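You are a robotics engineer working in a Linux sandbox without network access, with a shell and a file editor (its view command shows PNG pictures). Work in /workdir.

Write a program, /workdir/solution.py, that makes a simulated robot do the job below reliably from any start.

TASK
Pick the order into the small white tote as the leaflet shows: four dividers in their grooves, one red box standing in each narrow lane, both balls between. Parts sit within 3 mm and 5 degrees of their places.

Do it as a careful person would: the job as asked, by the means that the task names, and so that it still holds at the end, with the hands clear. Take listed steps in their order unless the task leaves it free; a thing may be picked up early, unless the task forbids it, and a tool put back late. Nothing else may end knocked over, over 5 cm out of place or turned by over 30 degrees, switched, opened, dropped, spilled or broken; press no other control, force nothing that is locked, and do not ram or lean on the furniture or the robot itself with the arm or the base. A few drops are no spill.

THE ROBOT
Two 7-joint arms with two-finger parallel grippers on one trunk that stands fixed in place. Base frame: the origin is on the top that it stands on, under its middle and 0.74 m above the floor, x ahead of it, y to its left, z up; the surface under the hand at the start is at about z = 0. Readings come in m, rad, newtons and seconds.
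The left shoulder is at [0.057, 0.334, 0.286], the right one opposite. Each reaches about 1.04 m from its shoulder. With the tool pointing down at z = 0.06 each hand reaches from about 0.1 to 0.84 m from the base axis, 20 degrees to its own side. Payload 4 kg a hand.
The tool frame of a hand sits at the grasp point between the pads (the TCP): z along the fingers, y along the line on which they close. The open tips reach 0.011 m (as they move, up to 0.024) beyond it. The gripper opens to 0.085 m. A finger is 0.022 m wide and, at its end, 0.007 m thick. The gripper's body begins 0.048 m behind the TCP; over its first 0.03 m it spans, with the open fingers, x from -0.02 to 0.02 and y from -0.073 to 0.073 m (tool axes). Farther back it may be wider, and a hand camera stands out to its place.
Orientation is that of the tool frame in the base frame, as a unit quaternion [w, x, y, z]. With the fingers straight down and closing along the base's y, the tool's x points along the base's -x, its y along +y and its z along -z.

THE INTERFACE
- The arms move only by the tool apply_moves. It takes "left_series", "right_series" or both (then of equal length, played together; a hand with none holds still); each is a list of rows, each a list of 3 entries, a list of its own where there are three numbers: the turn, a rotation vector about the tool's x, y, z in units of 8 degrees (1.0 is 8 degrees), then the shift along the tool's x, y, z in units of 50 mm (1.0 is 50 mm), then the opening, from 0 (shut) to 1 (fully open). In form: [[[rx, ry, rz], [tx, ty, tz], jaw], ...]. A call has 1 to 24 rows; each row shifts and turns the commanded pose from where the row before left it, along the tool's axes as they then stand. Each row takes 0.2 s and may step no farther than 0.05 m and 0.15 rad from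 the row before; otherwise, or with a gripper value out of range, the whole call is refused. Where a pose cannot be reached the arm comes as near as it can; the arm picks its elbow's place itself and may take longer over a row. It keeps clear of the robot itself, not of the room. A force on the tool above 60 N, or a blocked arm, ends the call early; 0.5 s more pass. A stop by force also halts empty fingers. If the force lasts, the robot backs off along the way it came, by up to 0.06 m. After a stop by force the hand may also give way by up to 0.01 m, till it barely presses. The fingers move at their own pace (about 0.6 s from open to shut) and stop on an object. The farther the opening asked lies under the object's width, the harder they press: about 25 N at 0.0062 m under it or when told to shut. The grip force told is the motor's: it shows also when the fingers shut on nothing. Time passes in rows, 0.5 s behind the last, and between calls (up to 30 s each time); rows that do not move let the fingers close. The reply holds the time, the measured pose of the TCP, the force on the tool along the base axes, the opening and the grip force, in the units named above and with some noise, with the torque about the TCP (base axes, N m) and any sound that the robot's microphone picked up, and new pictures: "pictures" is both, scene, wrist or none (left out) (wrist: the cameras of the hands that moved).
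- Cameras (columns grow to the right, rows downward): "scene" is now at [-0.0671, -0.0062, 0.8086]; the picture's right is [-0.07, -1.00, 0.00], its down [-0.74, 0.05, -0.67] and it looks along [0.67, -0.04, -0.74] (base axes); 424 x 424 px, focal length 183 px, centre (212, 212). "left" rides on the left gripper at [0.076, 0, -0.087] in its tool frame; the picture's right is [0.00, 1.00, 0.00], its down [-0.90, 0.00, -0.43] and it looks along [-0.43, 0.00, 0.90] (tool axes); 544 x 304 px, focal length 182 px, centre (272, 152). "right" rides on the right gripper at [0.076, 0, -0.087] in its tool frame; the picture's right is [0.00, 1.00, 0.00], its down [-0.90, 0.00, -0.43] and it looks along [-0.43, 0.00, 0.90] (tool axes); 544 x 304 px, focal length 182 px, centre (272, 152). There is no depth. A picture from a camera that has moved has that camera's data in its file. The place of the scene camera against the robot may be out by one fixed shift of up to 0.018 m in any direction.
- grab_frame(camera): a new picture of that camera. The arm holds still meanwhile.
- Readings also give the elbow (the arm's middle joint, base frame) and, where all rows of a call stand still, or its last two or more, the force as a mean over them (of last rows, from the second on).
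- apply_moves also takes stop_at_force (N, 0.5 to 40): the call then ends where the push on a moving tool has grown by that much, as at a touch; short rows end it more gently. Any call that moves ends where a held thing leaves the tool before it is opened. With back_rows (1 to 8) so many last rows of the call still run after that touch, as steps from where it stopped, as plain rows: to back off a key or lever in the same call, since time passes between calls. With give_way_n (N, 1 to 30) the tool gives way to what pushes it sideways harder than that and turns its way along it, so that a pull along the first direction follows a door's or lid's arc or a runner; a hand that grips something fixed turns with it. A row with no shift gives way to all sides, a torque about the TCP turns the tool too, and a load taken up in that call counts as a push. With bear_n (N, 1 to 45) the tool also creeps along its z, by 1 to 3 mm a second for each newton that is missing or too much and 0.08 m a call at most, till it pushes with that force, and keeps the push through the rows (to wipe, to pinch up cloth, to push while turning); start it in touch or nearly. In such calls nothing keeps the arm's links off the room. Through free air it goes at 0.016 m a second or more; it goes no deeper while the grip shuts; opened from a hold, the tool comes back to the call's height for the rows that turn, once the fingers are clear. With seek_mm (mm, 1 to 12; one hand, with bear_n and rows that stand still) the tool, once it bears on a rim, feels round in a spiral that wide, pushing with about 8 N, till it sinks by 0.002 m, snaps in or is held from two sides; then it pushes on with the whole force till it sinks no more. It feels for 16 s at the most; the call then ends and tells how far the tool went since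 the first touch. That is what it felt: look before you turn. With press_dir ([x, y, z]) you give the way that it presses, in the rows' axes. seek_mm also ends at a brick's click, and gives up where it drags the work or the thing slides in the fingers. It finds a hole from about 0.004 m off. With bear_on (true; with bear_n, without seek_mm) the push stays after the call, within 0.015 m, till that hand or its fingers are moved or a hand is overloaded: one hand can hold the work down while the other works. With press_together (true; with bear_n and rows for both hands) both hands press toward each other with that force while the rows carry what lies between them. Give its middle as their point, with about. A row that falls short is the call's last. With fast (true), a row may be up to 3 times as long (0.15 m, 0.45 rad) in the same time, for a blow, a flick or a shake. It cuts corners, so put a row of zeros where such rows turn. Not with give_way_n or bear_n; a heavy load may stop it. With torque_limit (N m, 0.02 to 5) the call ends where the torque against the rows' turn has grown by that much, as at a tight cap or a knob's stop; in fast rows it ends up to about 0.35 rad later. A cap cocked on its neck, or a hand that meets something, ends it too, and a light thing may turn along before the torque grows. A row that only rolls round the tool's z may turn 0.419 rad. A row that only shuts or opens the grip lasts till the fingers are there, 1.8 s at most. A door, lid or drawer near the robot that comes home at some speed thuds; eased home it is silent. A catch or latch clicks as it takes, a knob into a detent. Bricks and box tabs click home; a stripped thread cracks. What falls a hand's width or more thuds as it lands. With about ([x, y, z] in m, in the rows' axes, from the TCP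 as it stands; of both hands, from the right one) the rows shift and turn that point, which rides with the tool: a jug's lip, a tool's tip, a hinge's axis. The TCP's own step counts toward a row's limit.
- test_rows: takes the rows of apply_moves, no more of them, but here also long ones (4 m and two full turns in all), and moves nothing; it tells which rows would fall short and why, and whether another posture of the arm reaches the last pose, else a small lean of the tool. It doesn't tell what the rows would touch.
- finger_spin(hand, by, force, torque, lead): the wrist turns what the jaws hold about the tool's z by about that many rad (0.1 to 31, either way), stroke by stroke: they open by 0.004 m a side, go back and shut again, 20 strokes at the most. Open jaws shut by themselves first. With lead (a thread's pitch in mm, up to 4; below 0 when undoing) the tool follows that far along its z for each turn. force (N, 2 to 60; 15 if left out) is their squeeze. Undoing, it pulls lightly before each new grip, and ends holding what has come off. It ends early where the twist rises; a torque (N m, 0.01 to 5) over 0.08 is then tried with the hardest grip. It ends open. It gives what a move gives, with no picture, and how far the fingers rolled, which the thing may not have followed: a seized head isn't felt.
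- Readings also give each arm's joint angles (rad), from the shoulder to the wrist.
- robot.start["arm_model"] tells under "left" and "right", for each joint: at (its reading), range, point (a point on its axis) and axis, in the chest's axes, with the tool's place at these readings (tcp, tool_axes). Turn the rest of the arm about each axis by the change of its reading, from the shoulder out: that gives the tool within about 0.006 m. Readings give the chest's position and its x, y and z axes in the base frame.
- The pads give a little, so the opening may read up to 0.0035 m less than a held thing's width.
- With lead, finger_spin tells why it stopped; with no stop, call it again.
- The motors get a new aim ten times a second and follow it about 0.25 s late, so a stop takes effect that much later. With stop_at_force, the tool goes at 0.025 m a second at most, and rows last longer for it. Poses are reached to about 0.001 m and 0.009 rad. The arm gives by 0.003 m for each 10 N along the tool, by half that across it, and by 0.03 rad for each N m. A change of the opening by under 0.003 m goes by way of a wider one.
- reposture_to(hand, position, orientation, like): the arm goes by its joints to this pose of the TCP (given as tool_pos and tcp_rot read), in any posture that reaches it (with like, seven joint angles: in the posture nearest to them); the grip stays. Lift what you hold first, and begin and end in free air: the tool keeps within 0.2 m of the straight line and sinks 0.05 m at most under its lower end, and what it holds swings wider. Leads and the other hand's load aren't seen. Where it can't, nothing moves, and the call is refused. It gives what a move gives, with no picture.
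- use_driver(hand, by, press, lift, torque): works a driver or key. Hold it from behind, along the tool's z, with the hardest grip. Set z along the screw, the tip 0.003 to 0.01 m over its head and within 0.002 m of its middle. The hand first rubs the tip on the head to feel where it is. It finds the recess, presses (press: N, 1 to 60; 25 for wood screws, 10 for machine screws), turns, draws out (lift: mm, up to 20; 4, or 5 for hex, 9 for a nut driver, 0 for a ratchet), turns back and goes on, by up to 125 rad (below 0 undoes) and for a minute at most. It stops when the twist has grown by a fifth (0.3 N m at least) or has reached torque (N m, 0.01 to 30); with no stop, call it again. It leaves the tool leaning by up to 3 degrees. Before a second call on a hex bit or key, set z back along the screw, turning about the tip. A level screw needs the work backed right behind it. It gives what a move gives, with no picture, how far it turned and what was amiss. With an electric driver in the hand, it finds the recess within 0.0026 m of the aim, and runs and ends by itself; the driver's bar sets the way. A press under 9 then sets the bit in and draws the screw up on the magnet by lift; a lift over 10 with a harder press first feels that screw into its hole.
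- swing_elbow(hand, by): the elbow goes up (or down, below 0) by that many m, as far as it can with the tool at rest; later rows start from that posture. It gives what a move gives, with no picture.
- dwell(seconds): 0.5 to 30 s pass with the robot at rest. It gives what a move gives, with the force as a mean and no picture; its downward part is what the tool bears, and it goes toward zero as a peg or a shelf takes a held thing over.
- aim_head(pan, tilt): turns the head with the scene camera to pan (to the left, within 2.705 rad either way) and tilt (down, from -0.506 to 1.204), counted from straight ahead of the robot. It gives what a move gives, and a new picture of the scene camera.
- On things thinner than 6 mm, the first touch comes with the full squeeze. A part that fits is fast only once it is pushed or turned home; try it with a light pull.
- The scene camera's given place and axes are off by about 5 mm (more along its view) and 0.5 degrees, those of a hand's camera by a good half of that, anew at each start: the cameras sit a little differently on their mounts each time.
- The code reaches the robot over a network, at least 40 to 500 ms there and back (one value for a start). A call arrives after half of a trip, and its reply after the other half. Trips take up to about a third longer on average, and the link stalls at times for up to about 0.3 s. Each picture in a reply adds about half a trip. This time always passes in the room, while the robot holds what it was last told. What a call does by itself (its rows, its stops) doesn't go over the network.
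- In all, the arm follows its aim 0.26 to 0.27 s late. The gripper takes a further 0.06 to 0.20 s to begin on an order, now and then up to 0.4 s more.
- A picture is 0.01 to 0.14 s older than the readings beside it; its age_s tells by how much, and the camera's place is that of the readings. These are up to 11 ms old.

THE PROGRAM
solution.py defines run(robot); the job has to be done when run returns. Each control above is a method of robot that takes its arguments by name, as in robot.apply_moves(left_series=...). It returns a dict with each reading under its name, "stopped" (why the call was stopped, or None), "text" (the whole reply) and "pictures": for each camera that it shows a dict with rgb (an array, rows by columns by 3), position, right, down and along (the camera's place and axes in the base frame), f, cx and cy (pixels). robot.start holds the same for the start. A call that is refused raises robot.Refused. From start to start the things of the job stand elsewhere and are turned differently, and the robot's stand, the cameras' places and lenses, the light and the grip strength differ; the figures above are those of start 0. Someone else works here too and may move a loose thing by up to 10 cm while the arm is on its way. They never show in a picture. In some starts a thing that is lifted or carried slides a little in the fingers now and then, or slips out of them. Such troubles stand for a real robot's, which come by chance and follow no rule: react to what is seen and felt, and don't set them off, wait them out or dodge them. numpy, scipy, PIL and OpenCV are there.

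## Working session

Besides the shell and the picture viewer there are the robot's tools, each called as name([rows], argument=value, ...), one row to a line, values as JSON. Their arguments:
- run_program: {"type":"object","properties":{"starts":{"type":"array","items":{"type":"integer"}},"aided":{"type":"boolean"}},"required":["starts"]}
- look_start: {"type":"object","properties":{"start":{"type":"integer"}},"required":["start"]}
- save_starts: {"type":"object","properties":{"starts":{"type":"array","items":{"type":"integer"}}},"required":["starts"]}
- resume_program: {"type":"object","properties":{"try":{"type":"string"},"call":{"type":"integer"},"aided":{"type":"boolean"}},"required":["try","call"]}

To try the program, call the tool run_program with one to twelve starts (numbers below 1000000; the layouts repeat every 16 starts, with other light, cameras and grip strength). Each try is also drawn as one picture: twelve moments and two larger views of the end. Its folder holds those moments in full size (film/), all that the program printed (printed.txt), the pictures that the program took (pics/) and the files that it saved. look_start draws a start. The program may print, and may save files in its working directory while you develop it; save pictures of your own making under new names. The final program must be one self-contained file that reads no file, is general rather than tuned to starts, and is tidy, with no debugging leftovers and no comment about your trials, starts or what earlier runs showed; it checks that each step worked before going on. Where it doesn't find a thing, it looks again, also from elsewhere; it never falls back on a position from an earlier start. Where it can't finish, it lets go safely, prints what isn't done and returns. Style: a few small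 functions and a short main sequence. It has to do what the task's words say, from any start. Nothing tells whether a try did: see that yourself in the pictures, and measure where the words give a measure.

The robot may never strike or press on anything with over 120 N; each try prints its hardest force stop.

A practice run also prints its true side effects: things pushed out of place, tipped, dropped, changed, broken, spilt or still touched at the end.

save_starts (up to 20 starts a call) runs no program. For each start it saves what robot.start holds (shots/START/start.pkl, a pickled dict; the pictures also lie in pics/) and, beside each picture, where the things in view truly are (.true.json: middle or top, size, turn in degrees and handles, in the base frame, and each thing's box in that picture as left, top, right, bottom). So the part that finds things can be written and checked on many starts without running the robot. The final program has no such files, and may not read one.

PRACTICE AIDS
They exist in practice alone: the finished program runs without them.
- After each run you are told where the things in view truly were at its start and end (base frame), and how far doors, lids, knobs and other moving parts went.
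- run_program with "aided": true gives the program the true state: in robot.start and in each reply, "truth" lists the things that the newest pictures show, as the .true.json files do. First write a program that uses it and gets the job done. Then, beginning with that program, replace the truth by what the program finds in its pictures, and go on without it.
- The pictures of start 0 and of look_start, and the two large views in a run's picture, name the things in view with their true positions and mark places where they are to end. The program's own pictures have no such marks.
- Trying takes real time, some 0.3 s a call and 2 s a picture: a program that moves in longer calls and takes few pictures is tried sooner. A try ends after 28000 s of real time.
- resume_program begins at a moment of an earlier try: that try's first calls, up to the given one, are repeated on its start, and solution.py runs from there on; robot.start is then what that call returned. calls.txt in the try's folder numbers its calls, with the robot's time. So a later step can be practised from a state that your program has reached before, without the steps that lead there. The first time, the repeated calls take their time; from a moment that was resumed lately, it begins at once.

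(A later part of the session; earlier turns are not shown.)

```bash
cd /workdir/dev; cat p1_vision.py
```

```text
"""Packs the order into the small white tote: four dividers, four red boxes and two balls.

Lengths are in metres and angles in radians. A part's own axes are x along its length,
y through its thickness and z up its height. The tote's x runs along its lanes, away from the robot.
"""
from collections import namedtuple
from itertools import product

import cv2
import numpy as np
from scipy.ndimage import binary_closing, binary_fill_holes, map_coordinates
from scipy.optimize import least_squares
from scipy.spatial.transform import Rotation

X, Y, Z = np.eye(3)
DEG = np.pi / 180


# ---------------------------------------------------------------- geometry

def turn(vector):
    return Rotation.from_rotvec(vector).as_matrix()


def unit(vectors):
    return vectors / np.linalg.norm(vectors, axis=-1, keepdims=True)


def grid(*steps):
    return np.stack(np.meshgrid(*steps), axis=-1).reshape(-1, 3)


class Pose(namedtuple("Pose", "position axes")):
    def at(self, points):
        return self.position + np.asarray(points) @ self.axes.T

    def local(self, points):
        return (np.asarray(points) - self.position) @ self.axes

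    def seen_from(self, frame):
        return Pose(frame.local(self.position), frame.axes.T @ self.axes)

    def carrying(self, held):
        return Pose(self.at(held.position), self.axes @ held.axes)

    def nudged(self, shift=(0, 0, 0), rotation=(0, 0, 0)):
        """Shifted and turned in its own axes."""
        return Pose(self.at(shift), self.axes @ turn(rotation))


def heading_of(axes):
    return np.arctan2(axes[1, 0], axes[0, 0])


def upright(position, heading):
    return Pose(np.array(position, float), turn(heading * Z))


# ---------------------------------------------------------------- the things

def whiteness(rgb):
    return rgb.min(axis=2)


def warmth(rgb):
    return rgb[..., 0] - 0.3 * rgb[..., 2]


def redness(rgb):
    red, green, blue = rgb.transpose(2, 0, 1)
    return np.clip((red - np.maximum(green, blue)) / (red + 0.1), 0.1, 0.6) / 2


def rectangle(length, width, z, corner, spacing=0.004):
    """Points round a level rectangle: one row of [point, outward, tangent] for each."""
    rows = []
    for out, along, half, span in ((X, Y, length / 2, width), (Y, X, width / 2, length)):
        count = max(3, round(span / spacing))
        for side, share in product((1, -1), (np.arange(count) + 0.5) / count - 0.5):
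            rows.append([side * half * out + share * (span - 2 * corner) * along + z * Z, side * out, along])
    return np.array(rows)


def patches(points, normals, area, dark=0):
    """Spots that share this much of a part's skin: rows of [point, normal, area, dark]."""
    return np.c_[points, normals + 0 * points, np.tile([area / len(points), dark], (len(points), 1))]


def block_skin(size):
    """Three faces of a block. Each stands for the opposite one as well."""
    wide, narrow = np.linspace(-0.475, 0.475, 6), (-0.3, 0.3)
    return np.vstack([patches(grid(wide, 0.5, wide) * size, Y, 1),
                      patches(grid(0.5, narrow, wide) * size, X, size[1] / size[0]),
                      patches(grid(wide, narrow, 0.5) * size, Z, size[1] / size[2])])


def divider_skin(size):
    face = grid(np.linspace(-0.475, 0.475, 8), 0.5, np.linspace(-0.475, 0.475, 5)) * size
    slots = grid((-0.029, 0, 0.029), 0, (0.004, 0.011, 0.018, 0.025))
    return np.vstack([patches(face, Y, 1), patches(slots, Y, 1, dark=1)])


def half_sphere(count):
    height, angle = (np.arange(count) + 0.5) / count, 2.4 * np.arange(count)
    return np.c_[np.sqrt(1 - height ** 2)[:, None] * np.c_[np.cos(angle), np.sin(angle)], height]


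def blackness(out):
    """From 0 to 1, how far the football is black in these directions: its pentagons are, its hexagons are not."""
    def nearest(*faces):
        middles = [np.roll(np.multiply(face, [1, side, 1]), k) for face in faces for side in (1, -1) for k in range(3)]
        return np.abs(out @ unit(np.array(middles)).T).max(axis=1)

    return 0.5 + 0.5 * np.tanh((0.974 * nearest((0, 1, 1.618)) - nearest((1, 1, 1), (0, 1.618, 0.618))) / 0.03)


def ball_skin(patterned):
    """Half of a ball. Each spot stands for the opposite one as well."""
    out = half_sphere(160)
    dark = patterned & (blackness(out) > 0.5)
    return np.c_[BALL_RADIUS * out, out, (1 + 3 * dark) * 2 / len(out), dark]


# colour tells a thing from what lies round it; shade places the edges of its top exactly.
Kind = namedtuple("Kind", "name size colour shade top skin")

RIM_Z, FLOOR_Z, BALL_RADIUS = 0.075, 0.005, 0.025
TOTE = Kind("tote", np.array([0.166, 0.247, 0.075]), whiteness, whiteness, np.vstack([
    rectangle(0.166, 0.247, RIM_Z, corner=0.012),
    rectangle(0.126, 0.207, RIM_Z - 0.0017, corner=0.008) * [[1], [-1], [1]]]), None)
DIVIDER = Kind("divider", np.array([0.124, 0.003, 0.062]), whiteness, whiteness,
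               rectangle(0.124, 0.003, 0.031, corner=0.001), divider_skin([0.124, 0.003, 0.062]))
BOX = Kind("red box", np.array([0.115, 0.020, 0.090]), redness, warmth,
           rectangle(0.115, 0.020, 0.045, corner=0.002), block_skin([0.115, 0.020, 0.090]))
FOOTBALL = Kind("football", np.full(3, 2 * BALL_RADIUS), whiteness, None, None, ball_skin(True))
PINK_BALL = Kind("pink ball", np.full(3, 2 * BALL_RADIUS), redness, None, None, ball_skin(False))

# Something known to be there, as a block. A lined one shows dark lines, as a divider's slots do.
Block = namedtuple("Block", "pose size colour lined", defaults=[None, False])


def is_ball(kind):
    return kind is FOOTBALL or kind is PINK_BALL


def tote_blocks(tote):
    """The tote's floor, rim, walls and grooves, and the two rails that it sits between."""
    def blocks(size, middles, *looks):
        return [Block(tote.nudged(middle), np.array(size), *looks) for middle in middles]

    return (blocks((0.126, 0.207, FLOOR_Z), grid(0, 0, FLOOR_Z / 2), whiteness)
            + blocks((0.02, 0.247, 0.004), grid((-0.073, 0.073), 0, 0.073), whiteness)
            + blocks((0.166, 0.02, 0.004), grid(0, (-0.1135, 0.1135), 0.073), whiteness)
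            + blocks((0.003, 0.213, 0.072), grid((-0.0645, 0.0645), 0, 0.036), whiteness)
            + blocks((0.132, 0.003, 0.072), grid(0, (-0.105, 0.105), 0.036), whiteness)
            + blocks((0.005, 0.013, 0.064), grid((-0.061, 0.061), np.arange(-2, 3) * 0.035, 0.032), whiteness, True)
            + blocks((0.16, 0.012, 0.008), grid(0, (-0.115, 0.115), 0.004)))


# ---------------------------------------------------------------- seeing standing things by their tops

class View:
    """A picture and its camera. mount corrects the camera's given place and axes."""

    def __init__(self, picture, mount=np.zeros(6)):
        axes = Rotation.from_matrix(np.transpose([picture[k] for k in ("right", "down", "along")]))
        self.given = Pose(np.array(picture["position"], float), axes.as_matrix())
        self.camera = self.given.nudged(mount[:3], mount[3:])
        self.focal, self.centre = picture["f"], np.array([picture["cx"], picture["cy"]]) - 0.5
        self.rgb = cv2.GaussianBlur(np.asarray(picture["rgb"], np.float32) / 255, (0, 0), 0.6)

    def project(self, points):
        local = self.camera.local(points)
        return local[..., :2] / np.maximum(local[..., 2:], 1e-3) * self.focal + self.centre

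    def depths(self, blocks):
        """How far ahead the nearest of the blocks is, at each pixel."""
        rows, columns = np.indices(self.rgb.shape[:2])
        rays = np.dstack([(np.dstack([columns, rows]) - self.centre) / self.focal, np.ones(rows.shape)])
        depths = np.full(rows.shape, np.inf)
        for pose, size, *_ in blocks:
            slope = 1 / (rays @ self.camera.axes.T @ pose.axes + 1e-9)
            middle, half = -pose.local(self.camera.position) * slope, np.abs(slope) * (size / 2 + 0.0005)
            near, far = (middle - half).max(axis=2), (middle + half).min(axis=2)
            depths = np.minimum(depths, np.where((0 < near) & (near < far), near, np.inf))
        return depths


def sample(image, pixels):
    """The image at these pixels; NaN outside of it."""
    return map_coordinates(image, [pixels[..., 1], pixels[..., 0]], output=float, order=1, cval=np.nan)


def find_edges(view, kind, pose, reach):
    """Looks across the top's outline for where the thing's tone falls off: pixels, normals, found."""
    points, out, along = kind.top.transpose(1, 0, 2)
    pixels = view.project(pose.at(points))
    normals = unit(view.project(pose.at(points + 0.001 * along)) - pixels)[:, ::-1] * [1, -1]
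    normals *= np.sign(np.sum((view.project(pose.at(points + 0.001 * out)) - pixels) * normals, axis=1))[:, None]
    steps = np.arange(-reach - 0.5, reach + 0.6, 0.25)
    lines = pixels[:, None] + steps[:, None] * normals[:, None]
    profiles = sample(kind.shade(view.rgb), lines)
    fall = np.nan_to_num(profiles[:, :-4] - profiles[:, 4:])
    best = fall.argmax(axis=1)
    rows, inner = np.arange(len(best)), best.clip(1, fall.shape[1] - 2)
    before, peak, after = (fall[rows, inner + k] for k in (-1, 0, 1))
    offset = steps[inner + 2] + 0.125 * (before - after) / np.minimum(before - 2 * peak + after, -1e-6)
    found = (peak > 0.012) & (best == inner) & np.isfinite(profiles).all(axis=1)
    if kind is TOTE:
        hidden = (view.rgb.max(axis=2) < 0.25) | (redness(view.rgb) > 0.12)
        found &= sample(hidden.astype(float), lines).max(axis=1) == 0
    return pixels + offset[:, None] * normals, normals, found


def fit(views, kind, pose, mount=None):
    """Lays the top's outline on the edges in the views: the pose, and the share of the outline seen.

    With mount, the correction of the views' camera is fitted as well, and is left in that array.
    """
    def placed(values):
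        return pose.nudged(0.02 * np.r_[values[:2], 0], 0.2 * values[2] * Z)

    def misses(values):
        points, spread, result = placed(values).at(kind.top[:, 0]), 0.2 * values[3], []
        for view, (pixels, normals, found) in zip(views, edges):
            if mount is not None:
                mount[:] = np.r_[0.003 * values[4:7], 0.006 * values[7:]]
                view.camera = view.given.nudged(mount[:3], mount[3:])
            result.append(np.sum((view.project(points) - pixels) * normals, axis=1)[found] + spread)
        return np.concatenate(result)

    def costs(values):
        miss = misses(values) / (0.15 * reach)
        return np.r_[np.sign(miss) * np.sqrt(np.log1p(miss ** 2)), values]

    values = np.zeros(4 if mount is None else 10)
    for reach in (5, 3, 2):
        edges = [find_edges(view, kind, placed(values), reach) for view in views]
        values = least_squares(costs, values, method="lm").x
    return placed(values), np.sum(np.abs(misses(values)) < 0.7) / len(views) / len(kind.top)


def spot(views, kind, middle, span, cell=0.0015, depth=0.002, count=6):
    """The likeliest upright poses within span of middle, and at its height: [(score, pose)]."""
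    steps = np.arange(-span, span, cell)
    points, out, _ = kind.top[::1 + len(kind.top) // 80].transpose(1, 0, 2)
    plane = middle + steps[:, None, None] * X + steps[None, :, None] * Y + points[0, 2] * Z
    plan = np.min([sample(kind.colour(view.rgb), view.project(plane)) for view in views], axis=0)
    pad = int(max(kind.size) / cell)
    plan = np.pad(np.float32(plan), pad, constant_values=np.nan)

    def shifted(image, offset):
        i, j = np.round(offset[:2] / cell).astype(int) + pad
        return image[i:i + len(steps), j:j + len(steps)]

    best, headings = np.zeros((2, len(steps), len(steps)), np.float32)
    for heading in np.arange(0, np.pi, 3 * cell / max(kind.size)):
        axes, score, falls = turn(heading * Z), 0, {}
        for point, normal in zip(points @ axes.T, out @ axes.T):
            if tuple(normal) not in falls:
                i, j = np.round(normal[:2] * depth / cell).astype(int)
                fall = np.roll(plan, (i, j), (0, 1)) - np.roll(plan, (-i, -j), (0, 1))
                falls[tuple(normal)] = np.nan_to_num(fall / 0.1).clip(-1, 1) / len(points)
            score = score + shifted(falls[tuple(normal)], point)
        headings[score > best] = heading
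        best = np.maximum(best, score)
    found = []
    for _ in range(count):
        i, j = np.unravel_index(best.argmax(), best.shape)
        pose = upright(middle + [steps[i], steps[j], 0], headings[i, j])
        found.append((float(best[i, j]), pose))
        best[(np.abs(pose.local(plane)[..., :2]) < kind.size[:2] / 2 + 0.01).all(axis=2)] = 0
    return found


# ---------------------------------------------------------------- seeing balls and fallen parts by their skins

def clues(view, kind, known):
    """For each pixel, how much it speaks for the part's plain skin, and for a dark mark on it."""
    tone = kind.colour(view.rgb)
    if kind.colour is whiteness:
        breadth, faint, deep = (5, 0, 0.1) if kind is DIVIDER else (19, 0.3, 0.6)
        red, white = view.rgb[..., 0] + 0.001, 1.2 * np.median(tone)
        filled = cv2.morphologyEx(np.dstack([red, tone]), cv2.MORPH_CLOSE, np.ones((breadth, breadth)))
        alike, dark = tone > white, np.clip((1 - red / filled[..., 0] - faint) / (deep - faint), 0, 1)
        if kind is DIVIDER:
            dark *= (filled[..., 1] > white) & np.isinf(view.depths([block for block in known if block.lined]))
    else:
        alike, dark = binary_fill_holes(binary_closing(tone > 0.1, np.ones((7, 7)))), 0 * tone
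    plain = np.where(alike, 1, np.where(view.rgb.max(axis=2) < 0.25, -0.3, -1))
    plain[np.isfinite(view.depths([block for block in known if block.colour is kind.colour]))] = 0
    return np.dstack([plain - dark, dark]).astype(np.float32)


def match(view, clue, depths, kind, positions, axes):
    """How well the part's skin, at each of these poses, fits the clues of one view."""
    points, normals, area, dark = np.split(np.float32(kind.skin), [3, 6, 7], axis=1)
    middles, axes = np.float32(view.camera.local(positions)), np.float32(view.camera.axes.T @ axes)
    facing = -np.einsum("ni,nij->nj", unit(middles), axes) @ normals.T
    across = 2 * np.sum(points * normals, axis=1)[:, None] * normals
    spots = middles[:, None] + (points - (facing < 0)[..., None] * across) @ axes.transpose(0, 2, 1)
    column, row = (np.int32(spots[..., k] / spots[..., 2] * view.focal + (view.centre[k] + 0.5)) for k in (0, 1))
    at = row.clip(0, len(depths) - 1), column.clip(0, depths.shape[1] - 1)
    shown = (at[0] == row) & (at[1] == column) & (spots[..., 2] < depths[at] + 0.002)
    nearness = (view.camera.position[2] - 0.03) / (view.camera.position[2] - positions[:, 2])
    return (np.where(shown, clue[(*at, np.int32(dark.T))], -0.1) * np.abs(facing)) @ area[:, 0] * nearness ** 2


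def search(views, kind, ground, room, known):
    """The likeliest pose of a part that lies anyhow, and its score.

    It may be off the ground's middle, and above it, by as much as room says. Many poses are tried
    and the best are refined. What is known may hide the part, or account for its colour.
    """
    def heights(axes):
        return Z * (BALL_RADIUS if is_ball(kind) else np.abs(axes[:, 2:]) @ kind.size / 2)

    def scores(positions, axes, blur):
        lenient = np.array([1, 1 + blur * (kind is DIVIDER)], np.float32)
        fits = [match(view, cv2.GaussianBlur(clue, (0, 0), blur) * lenient - [0, 0.3 / blur], depths, kind, positions, axes)
                for view, clue, depths in evidence]
        feet = ground.local(positions - heights(axes))
        return np.mean(fits, axis=0) - 100 * np.abs(feet - feet.clip(least, room)).sum(axis=1)

    evidence = [(view, clues(view, kind, known), view.depths(known)) for view in views]
    random, count, least = np.random.default_rng(), 30000, np.multiply(room, [-1, -1, 0])
    axes = Rotation.from_euler("ZYX", random.uniform(-1, 1, (count, 3)) * [np.pi, 0.6, 1.8]).as_matrix()
    positions = ground.at(least + (room - least) * random.random((count, 3)) ** [1, 1, 3]) + heights(axes)
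    best = np.argsort(-scores(positions, axes, 3))[:300]
    for heat in np.geomspace(1, 0.06, 30):
        steps = random.normal(0, heat, (len(best), 3000 // len(best), 6))
        steps *= random.random(steps.shape) < 0.5
        steps[:, :2] = [[0, 0, 0, 0, 0, 0], [0, 0, 0, np.pi / 0.2, 0, 0]]  # as it is, and turned over
        positions = (positions[best, None] + 0.008 * steps[..., :3]).reshape(-1, 3)
        axes = axes[best].repeat(steps.shape[1], axis=0) @ turn(0.2 * steps[..., 3:].reshape(-1, 3))
        score = scores(positions, axes, 0.5 + 2.5 * heat).reshape(steps.shape[:2])
        best = score.argmax(axis=1) + np.arange(len(best)) * steps.shape[1]
        best = best[np.argsort(-score.max(axis=1))[:int(0.9 * len(best))]]
    return Pose(positions[best[0]], axes[best[0]]), float(score.max())


def fit_football(views, pose):
    """The football's exact place on its ground, from laying its pattern on the pictures."""
    def placed(values):
        return Pose(pose.position + 0.001 * np.r_[values[:2], 0], pose.axes @ turn(0.04 * values[2:]))

    def misses(values):
        ball, result = placed(values), []
        for view in views:
            out = sphere[sphere @ unit(view.camera.position - pose.position) > 0.4]
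            seen = np.nan_to_num(sample(view.rgb[..., 0], view.project(ball.position + BALL_RADIUS * out)))
            white = 1 - blackness(out @ ball.axes)
            lighting = np.c_[np.ones(len(out)), white, white[:, None] * out]
            result.append(seen - lighting @ np.linalg.lstsq(lighting, seen, rcond=None)[0])
        return np.concatenate(result)

    sphere = np.vstack([half_sphere(750), -half_sphere(750)])
    return placed(least_squares(misses, np.zeros(5), method="lm").x)
```

```bash
cd /workdir/dev; cat p2_hand.py
```

```text
# ---------------------------------------------------------------- grasps

# tips is the tool's pose at the fingertips; part is where the part is once the fingers have shut on it;
# slack is how far short the fingers may stop.
Grasp = namedtuple("Grasp", "tips opening width part slack", defaults=[0.008])

DOWN = np.diag([1.0, -1.0, -1.0])
GRIP_DEPTH = {"divider": 0.031, "red box": 0.019}


def pointing_down(heading):
    return turn(heading * Z) @ DOWN


def tip_reach(opening):
    """How far the fingertips stand beyond the TCP at this opening."""
    return 0.056 * np.sqrt(1 - (opening / 0.112 - 0.09) ** 2) - 0.032


def pinch(kind, pose, depth, along=0.0, slant=0.0, skew=0.0):
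    """A grasp across the part's thickness, at its top edge.

    slant leans the tool along that edge; skew leans it out of the part's plane, and the part then turns to it.
    """
    thickness, overlap = kind.size[1], depth / np.cos(slant)
    tips = Pose(pose.at([along, 0, kind.size[2] / 2 - depth]), pose.axes @ turn(slant * Y) @ DOWN)
    pivot = tips.nudged(-overlap / 2 * Z)
    skewed = pivot.nudged(rotation=skew * X)
    tips = skewed.nudged((overlap * np.cos(skew) - thickness * abs(np.sin(skew))) / 2 * Z)
    opening = thickness * np.cos(skew) + overlap * abs(np.sin(skew)) + 0.02
    return Grasp(tips, opening, thickness, skewed.carrying(pose.seen_from(pivot)), depth - 0.008)


def pinches(kind, pose):
    """Ways to pinch a fallen part, each with how awkward it is."""
    end = kind.size[0] / 2
    tops = [pose] if kind is DIVIDER else [pose, pose.nudged(rotation=np.pi * Y)]
    for top, depth, skew, side in product(tops, (0.03, 0.022, 0.014), np.arange(-40, 41, 10) * DEG, (1, -1)):
        spots = [(0, 0), (0.03, 0)] + [(end - 0.012, 0), (end - 0.003, 0), (end - depth, 45 * DEG)] * (kind is BOX)
        for along, slant in spots:
            grasp = pinch(kind, top, depth, side * along, side * slant, skew)
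            yield 1.5 * skew ** 2 + slant / 2 + 6 * along + 0.02 / depth, grasp


def spans(pose):
    """Ways to grip a lying divider by its two long edges, near one end."""
    if abs(pose.axes[2, 1]) > np.cos(40 * DEG) and abs(pose.axes[2, 2]) < np.sin(25 * DEG):
        axes = pointing_down(np.arctan2(pose.axes[0, 2], -pose.axes[1, 2]))
        for along, opening in product((0.048, -0.048, 0.036, -0.036), (0.076, 0.069)):
            middle = pose.at(along * X)
            lowest = max(middle[2] - 0.031 * abs(pose.axes[2, 2]) - 0.004, 0)
            grasp = Grasp(Pose(np.r_[middle[:2], lowest], axes), opening, DIVIDER.size[2], pose)
            yield 6 - 30 * abs(along) - 40 * opening - 5 * lowest, grasp


def ball_grasps(pose, heading):
    """Ways to grip a ball, best of all from straight above and at this heading."""
    for twist, lean, depth in product(np.arange(0, 180, 30) * DEG, np.array([0, 15, -15, 30, -30]) * DEG, (0.012, 0.005)):
        tips = Pose(pose.position, pointing_down(heading + twist) @ turn(lean * Y)).nudged(depth * Z)
        yield 0.1 * np.sin(twist) + 0.005 / depth, Grasp(tips, 2 * BALL_RADIUS + 0.018, 2 * BALL_RADIUS, pose)


def top_points(blocks):
    """Points all over the tops of the blocks."""
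    return np.vstack([pose.at(grid(*(np.linspace(-0.5, 0.5, 2 + int(s / 0.005)) for s in size[:2]), 0.5) * size)
                      for pose, size, *_ in blocks])


def is_clear(grasp, points):
    """Whether the open hand can come in along its fingers without meeting any of the points."""
    x, y, z = grasp.tips.local(points).T
    behind, beside = -z, np.abs(y) - grasp.opening / 2
    fingers = (behind > 0) & (np.abs(x) < 0.012) & (beside < np.minimum(0.007 + 0.3 * behind, 0.013))
    links = (behind > 0.04) & (np.abs(x) < 0.022) & (beside < np.minimum(behind - 0.025, 0.032))
    body = (behind > 0.1) & (np.abs(x) < 0.1) & (np.abs(y) < 0.05)
    return not np.any(fingers | links | body)


# ---------------------------------------------------------------- the hands

class Slipped(Exception):
    """The part is no longer between the fingers."""


class Failed(Exception):
    """A step cannot be done."""


class Hand:
    FULL = 0.085
    CAMERA = np.array([0.076, 0.0, -0.087])
    WRIST, ARM = 0.31, 0.72

    def __init__(self, robot, side):
        self.robot, self.side = robot, side
        self.sign = 1 if side == "left" else -1
        self.shoulder = np.array([0.057, self.sign * 0.334, 0.286])
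        self.mount, self.calibrated = np.zeros(6), False
        self.opening, self.held_width = self.FULL, None
        self.read(robot.start)
        self.axes = self.pose.axes

    def read(self, reply):
        w, x, y, z = reply[self.side + "_tcp_rot"]
        self.pose = Pose(np.array(reply[self.side + "_tool_pos"]), Rotation.from_quat([x, y, z, w]).as_matrix())
        self.width = reply[self.side + "_grip_width"]
        self.swivel, *_, self.roll = reply[self.side + "_joint angles"]

    def rows(self, position, axes, step):
        """Rows of a straight move. The wrist rolls the way that keeps it off its stops."""
        change = self.axes.T @ axes
        side = np.cross(Z, change[:, 2])
        swing = side / max(np.linalg.norm(side), 1e-9) * np.arctan2(np.linalg.norm(side), change[2, 2])
        twist = heading_of(turn(-swing) @ change)
        if abs(twist) > 1:
            twist = min(twist + np.array([0, 2, -2]) * np.pi, key=lambda t: abs(self.roll + self.sign * t))
        shift = position - self.pose.position
        count = int(max(np.linalg.norm(shift) / step, np.hypot(np.linalg.norm(swing), twist) / 0.13)) + 1
        path = [self.axes @ turn(swing * t) @ turn(twist * t * Z) for t in np.linspace(0, 1, count + 1)]
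        return [[(Rotation.from_matrix(a.T @ b).as_rotvec() / (8 * DEG)).tolist(),
                 (shift @ a / count / 0.05).tolist(), self.opening / self.FULL]
                for a, b in zip(path, path[1:])]

    def move(self, position, axes=None, step=0.04, **feel):
        """Goes straight to the pose. False if it met something or fell short."""
        axes = self.axes if axes is None else axes
        rows = self.rows(np.asarray(position, float), axes, step)
        for first in range(0, len(rows), 24):
            reply = self.robot.apply_moves(**{self.side + "_series": rows[first:first + 24]}, **feel)
            self.read(reply)
            if reply["stopped"]:
                break
        askew = Rotation.from_matrix(axes.T @ self.pose.axes).magnitude() > 2 * DEG
        felt = "as much as was asked" in (reply["stopped"] or "")
        self.axes = self.pose.axes if askew or (reply["stopped"] and not felt) else axes
        if self.held_width and self.width < max(self.held_width / 2, self.held_width - 0.009):
            self.held_width = None
            raise Slipped
        return not reply["stopped"] and not askew and "out of reach" not in reply["text"]

    def settle(self, position, axes=None, within=0.0007, **how):
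        """Moves, and corrects what is left over."""
        for _ in range(4):
            if not self.move(position, axes, **how):
                return False
            if np.linalg.norm(self.pose.position - position) < within:
                break
        return True

    def stretch(self, position, axes):
        """From the shoulder to the wrist, with the tool at this pose."""
        return position - self.WRIST * axes[:, 2] - self.shoulder

    def in_reach(self, position, axes):
        """The position, drawn in toward the shoulder as far as the arm's length asks."""
        wrist = self.stretch(position, axes)
        spare = np.sqrt(max(self.ARM ** 2 - wrist[2] ** 2, 0.01)) - np.linalg.norm(wrist[:2])
        return position + min(spare, 0) * unit(wrist * [1, 1, 0])

    def easy(self, axes):
        """These axes or the same rolled by half a turn, whichever the wrist takes better."""
        neutral = heading_of(self.axes) + self.sign * self.roll
        return axes if np.cos(heading_of(axes) - neutral) > 0 else axes * [-1, -1, 1]

    def rise(self, height, **how):
        if self.pose.position[2] < height:
            self.move(self.in_reach(np.r_[self.pose.position[:2], height], self.axes), **how)

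    def back_off(self, distance):
        self.move(self.pose.at(-distance * Z), step=0.02)

    def go_over(self, position, axes, height=0.15):
        """Keeps at this height until it is above the pose, and comes down to it by feel."""
        self.rise(height - 0.005)
        self.move(self.in_reach(np.r_[position[:2], max(height, position[2])], axes), axes)
        return self.settle(position, axes, within=0.001, step=0.01, stop_at_force=5)

    def set_jaws(self, opening):
        self.opening, self.held_width = min(opening, self.FULL), None
        self.move(self.pose.position)

    def take(self, grasp):
        """Comes in along the fingers and grips: the part's pose in the tool's axes, or None."""
        axes, inward = self.easy(grasp.tips.axes), grasp.tips.axes[:, 2]
        position = grasp.tips.position - tip_reach(grasp.width) * inward
        run_in = max(0.045, (position[2] - 0.11) / inward[2])
        self.set_jaws(grasp.opening)
        if self.go_over(position - run_in * inward, axes):
            if not self.settle(position, step=0.01, stop_at_force=4):
                self.back_off(tip_reach(grasp.width) - tip_reach(grasp.opening))
            if (position - self.pose.position) @ inward < grasp.slack:
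                self.set_jaws(max(0.0, grasp.width - 0.012))
                if max(grasp.width / 2, grasp.width - 0.005) < self.width < min(grasp.opening - 0.002, grasp.width + 0.006):
                    self.held_width = grasp.width
                    return grasp.part.seen_from(Pose(self.pose.position, axes))
                self.set_jaws(grasp.opening)
            self.back_off(run_in)
        self.rise(0.15)
        return None

    def drag(self, points, heading, force):
        """Presses with shut fingertips on what lies under the first point, and moves them through the others."""
        self.set_jaws(0)
        start = points[0] + tip_reach(0) * Z
        arrived = self.go_over(start + 0.012 * Z, self.easy(pointing_down(heading)))
        if arrived and not self.move(start - 0.02 * Z, step=0.005, stop_at_force=force):
            for point in points[1:]:
                self.move(np.r_[point[:2], self.pose.position[2]], step=0.005, bear_n=force)
        self.rise(0.15, step=0.02)

    def look(self):
        return View(self.robot.grab_frame(camera=self.side)["pictures"][self.side], self.mount)

    def look_at(self, point, distance, axes):
        """Takes a picture from this far off the point, which shows clear of the fingers."""
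        position = self.in_reach(point + axes @ (distance * np.array([0.15, 0, -1]) - self.CAMERA), axes)
        self.rise(max(position[2] - 0.05, min(position[2], 0.15) - 0.01))
        self.move(position, axes)
        self.read(self.robot.dwell(seconds=0.5))
        return self.look()

    def park(self):
        """Waits off to its own side. An arm that is wound round at the shoulder unwinds there."""
        rest = np.array([0.45, self.sign * 0.45, 0.35])
        if np.linalg.norm(self.pose.position - rest) > 0.02:
            self.rise(0.31)
            self.move(rest, DOWN)
        if abs(self.swivel) > 1.3:
            try:
                self.read(self.robot.reposture_to(hand=self.side, position=rest.tolist(), orientation=[0, 1, 0, 0],
                                                  like=[-0.3, 0.3, 0, 1.5, 0, 1.3, 0]))
                self.axes = DOWN
            except self.robot.Refused:
                pass
```

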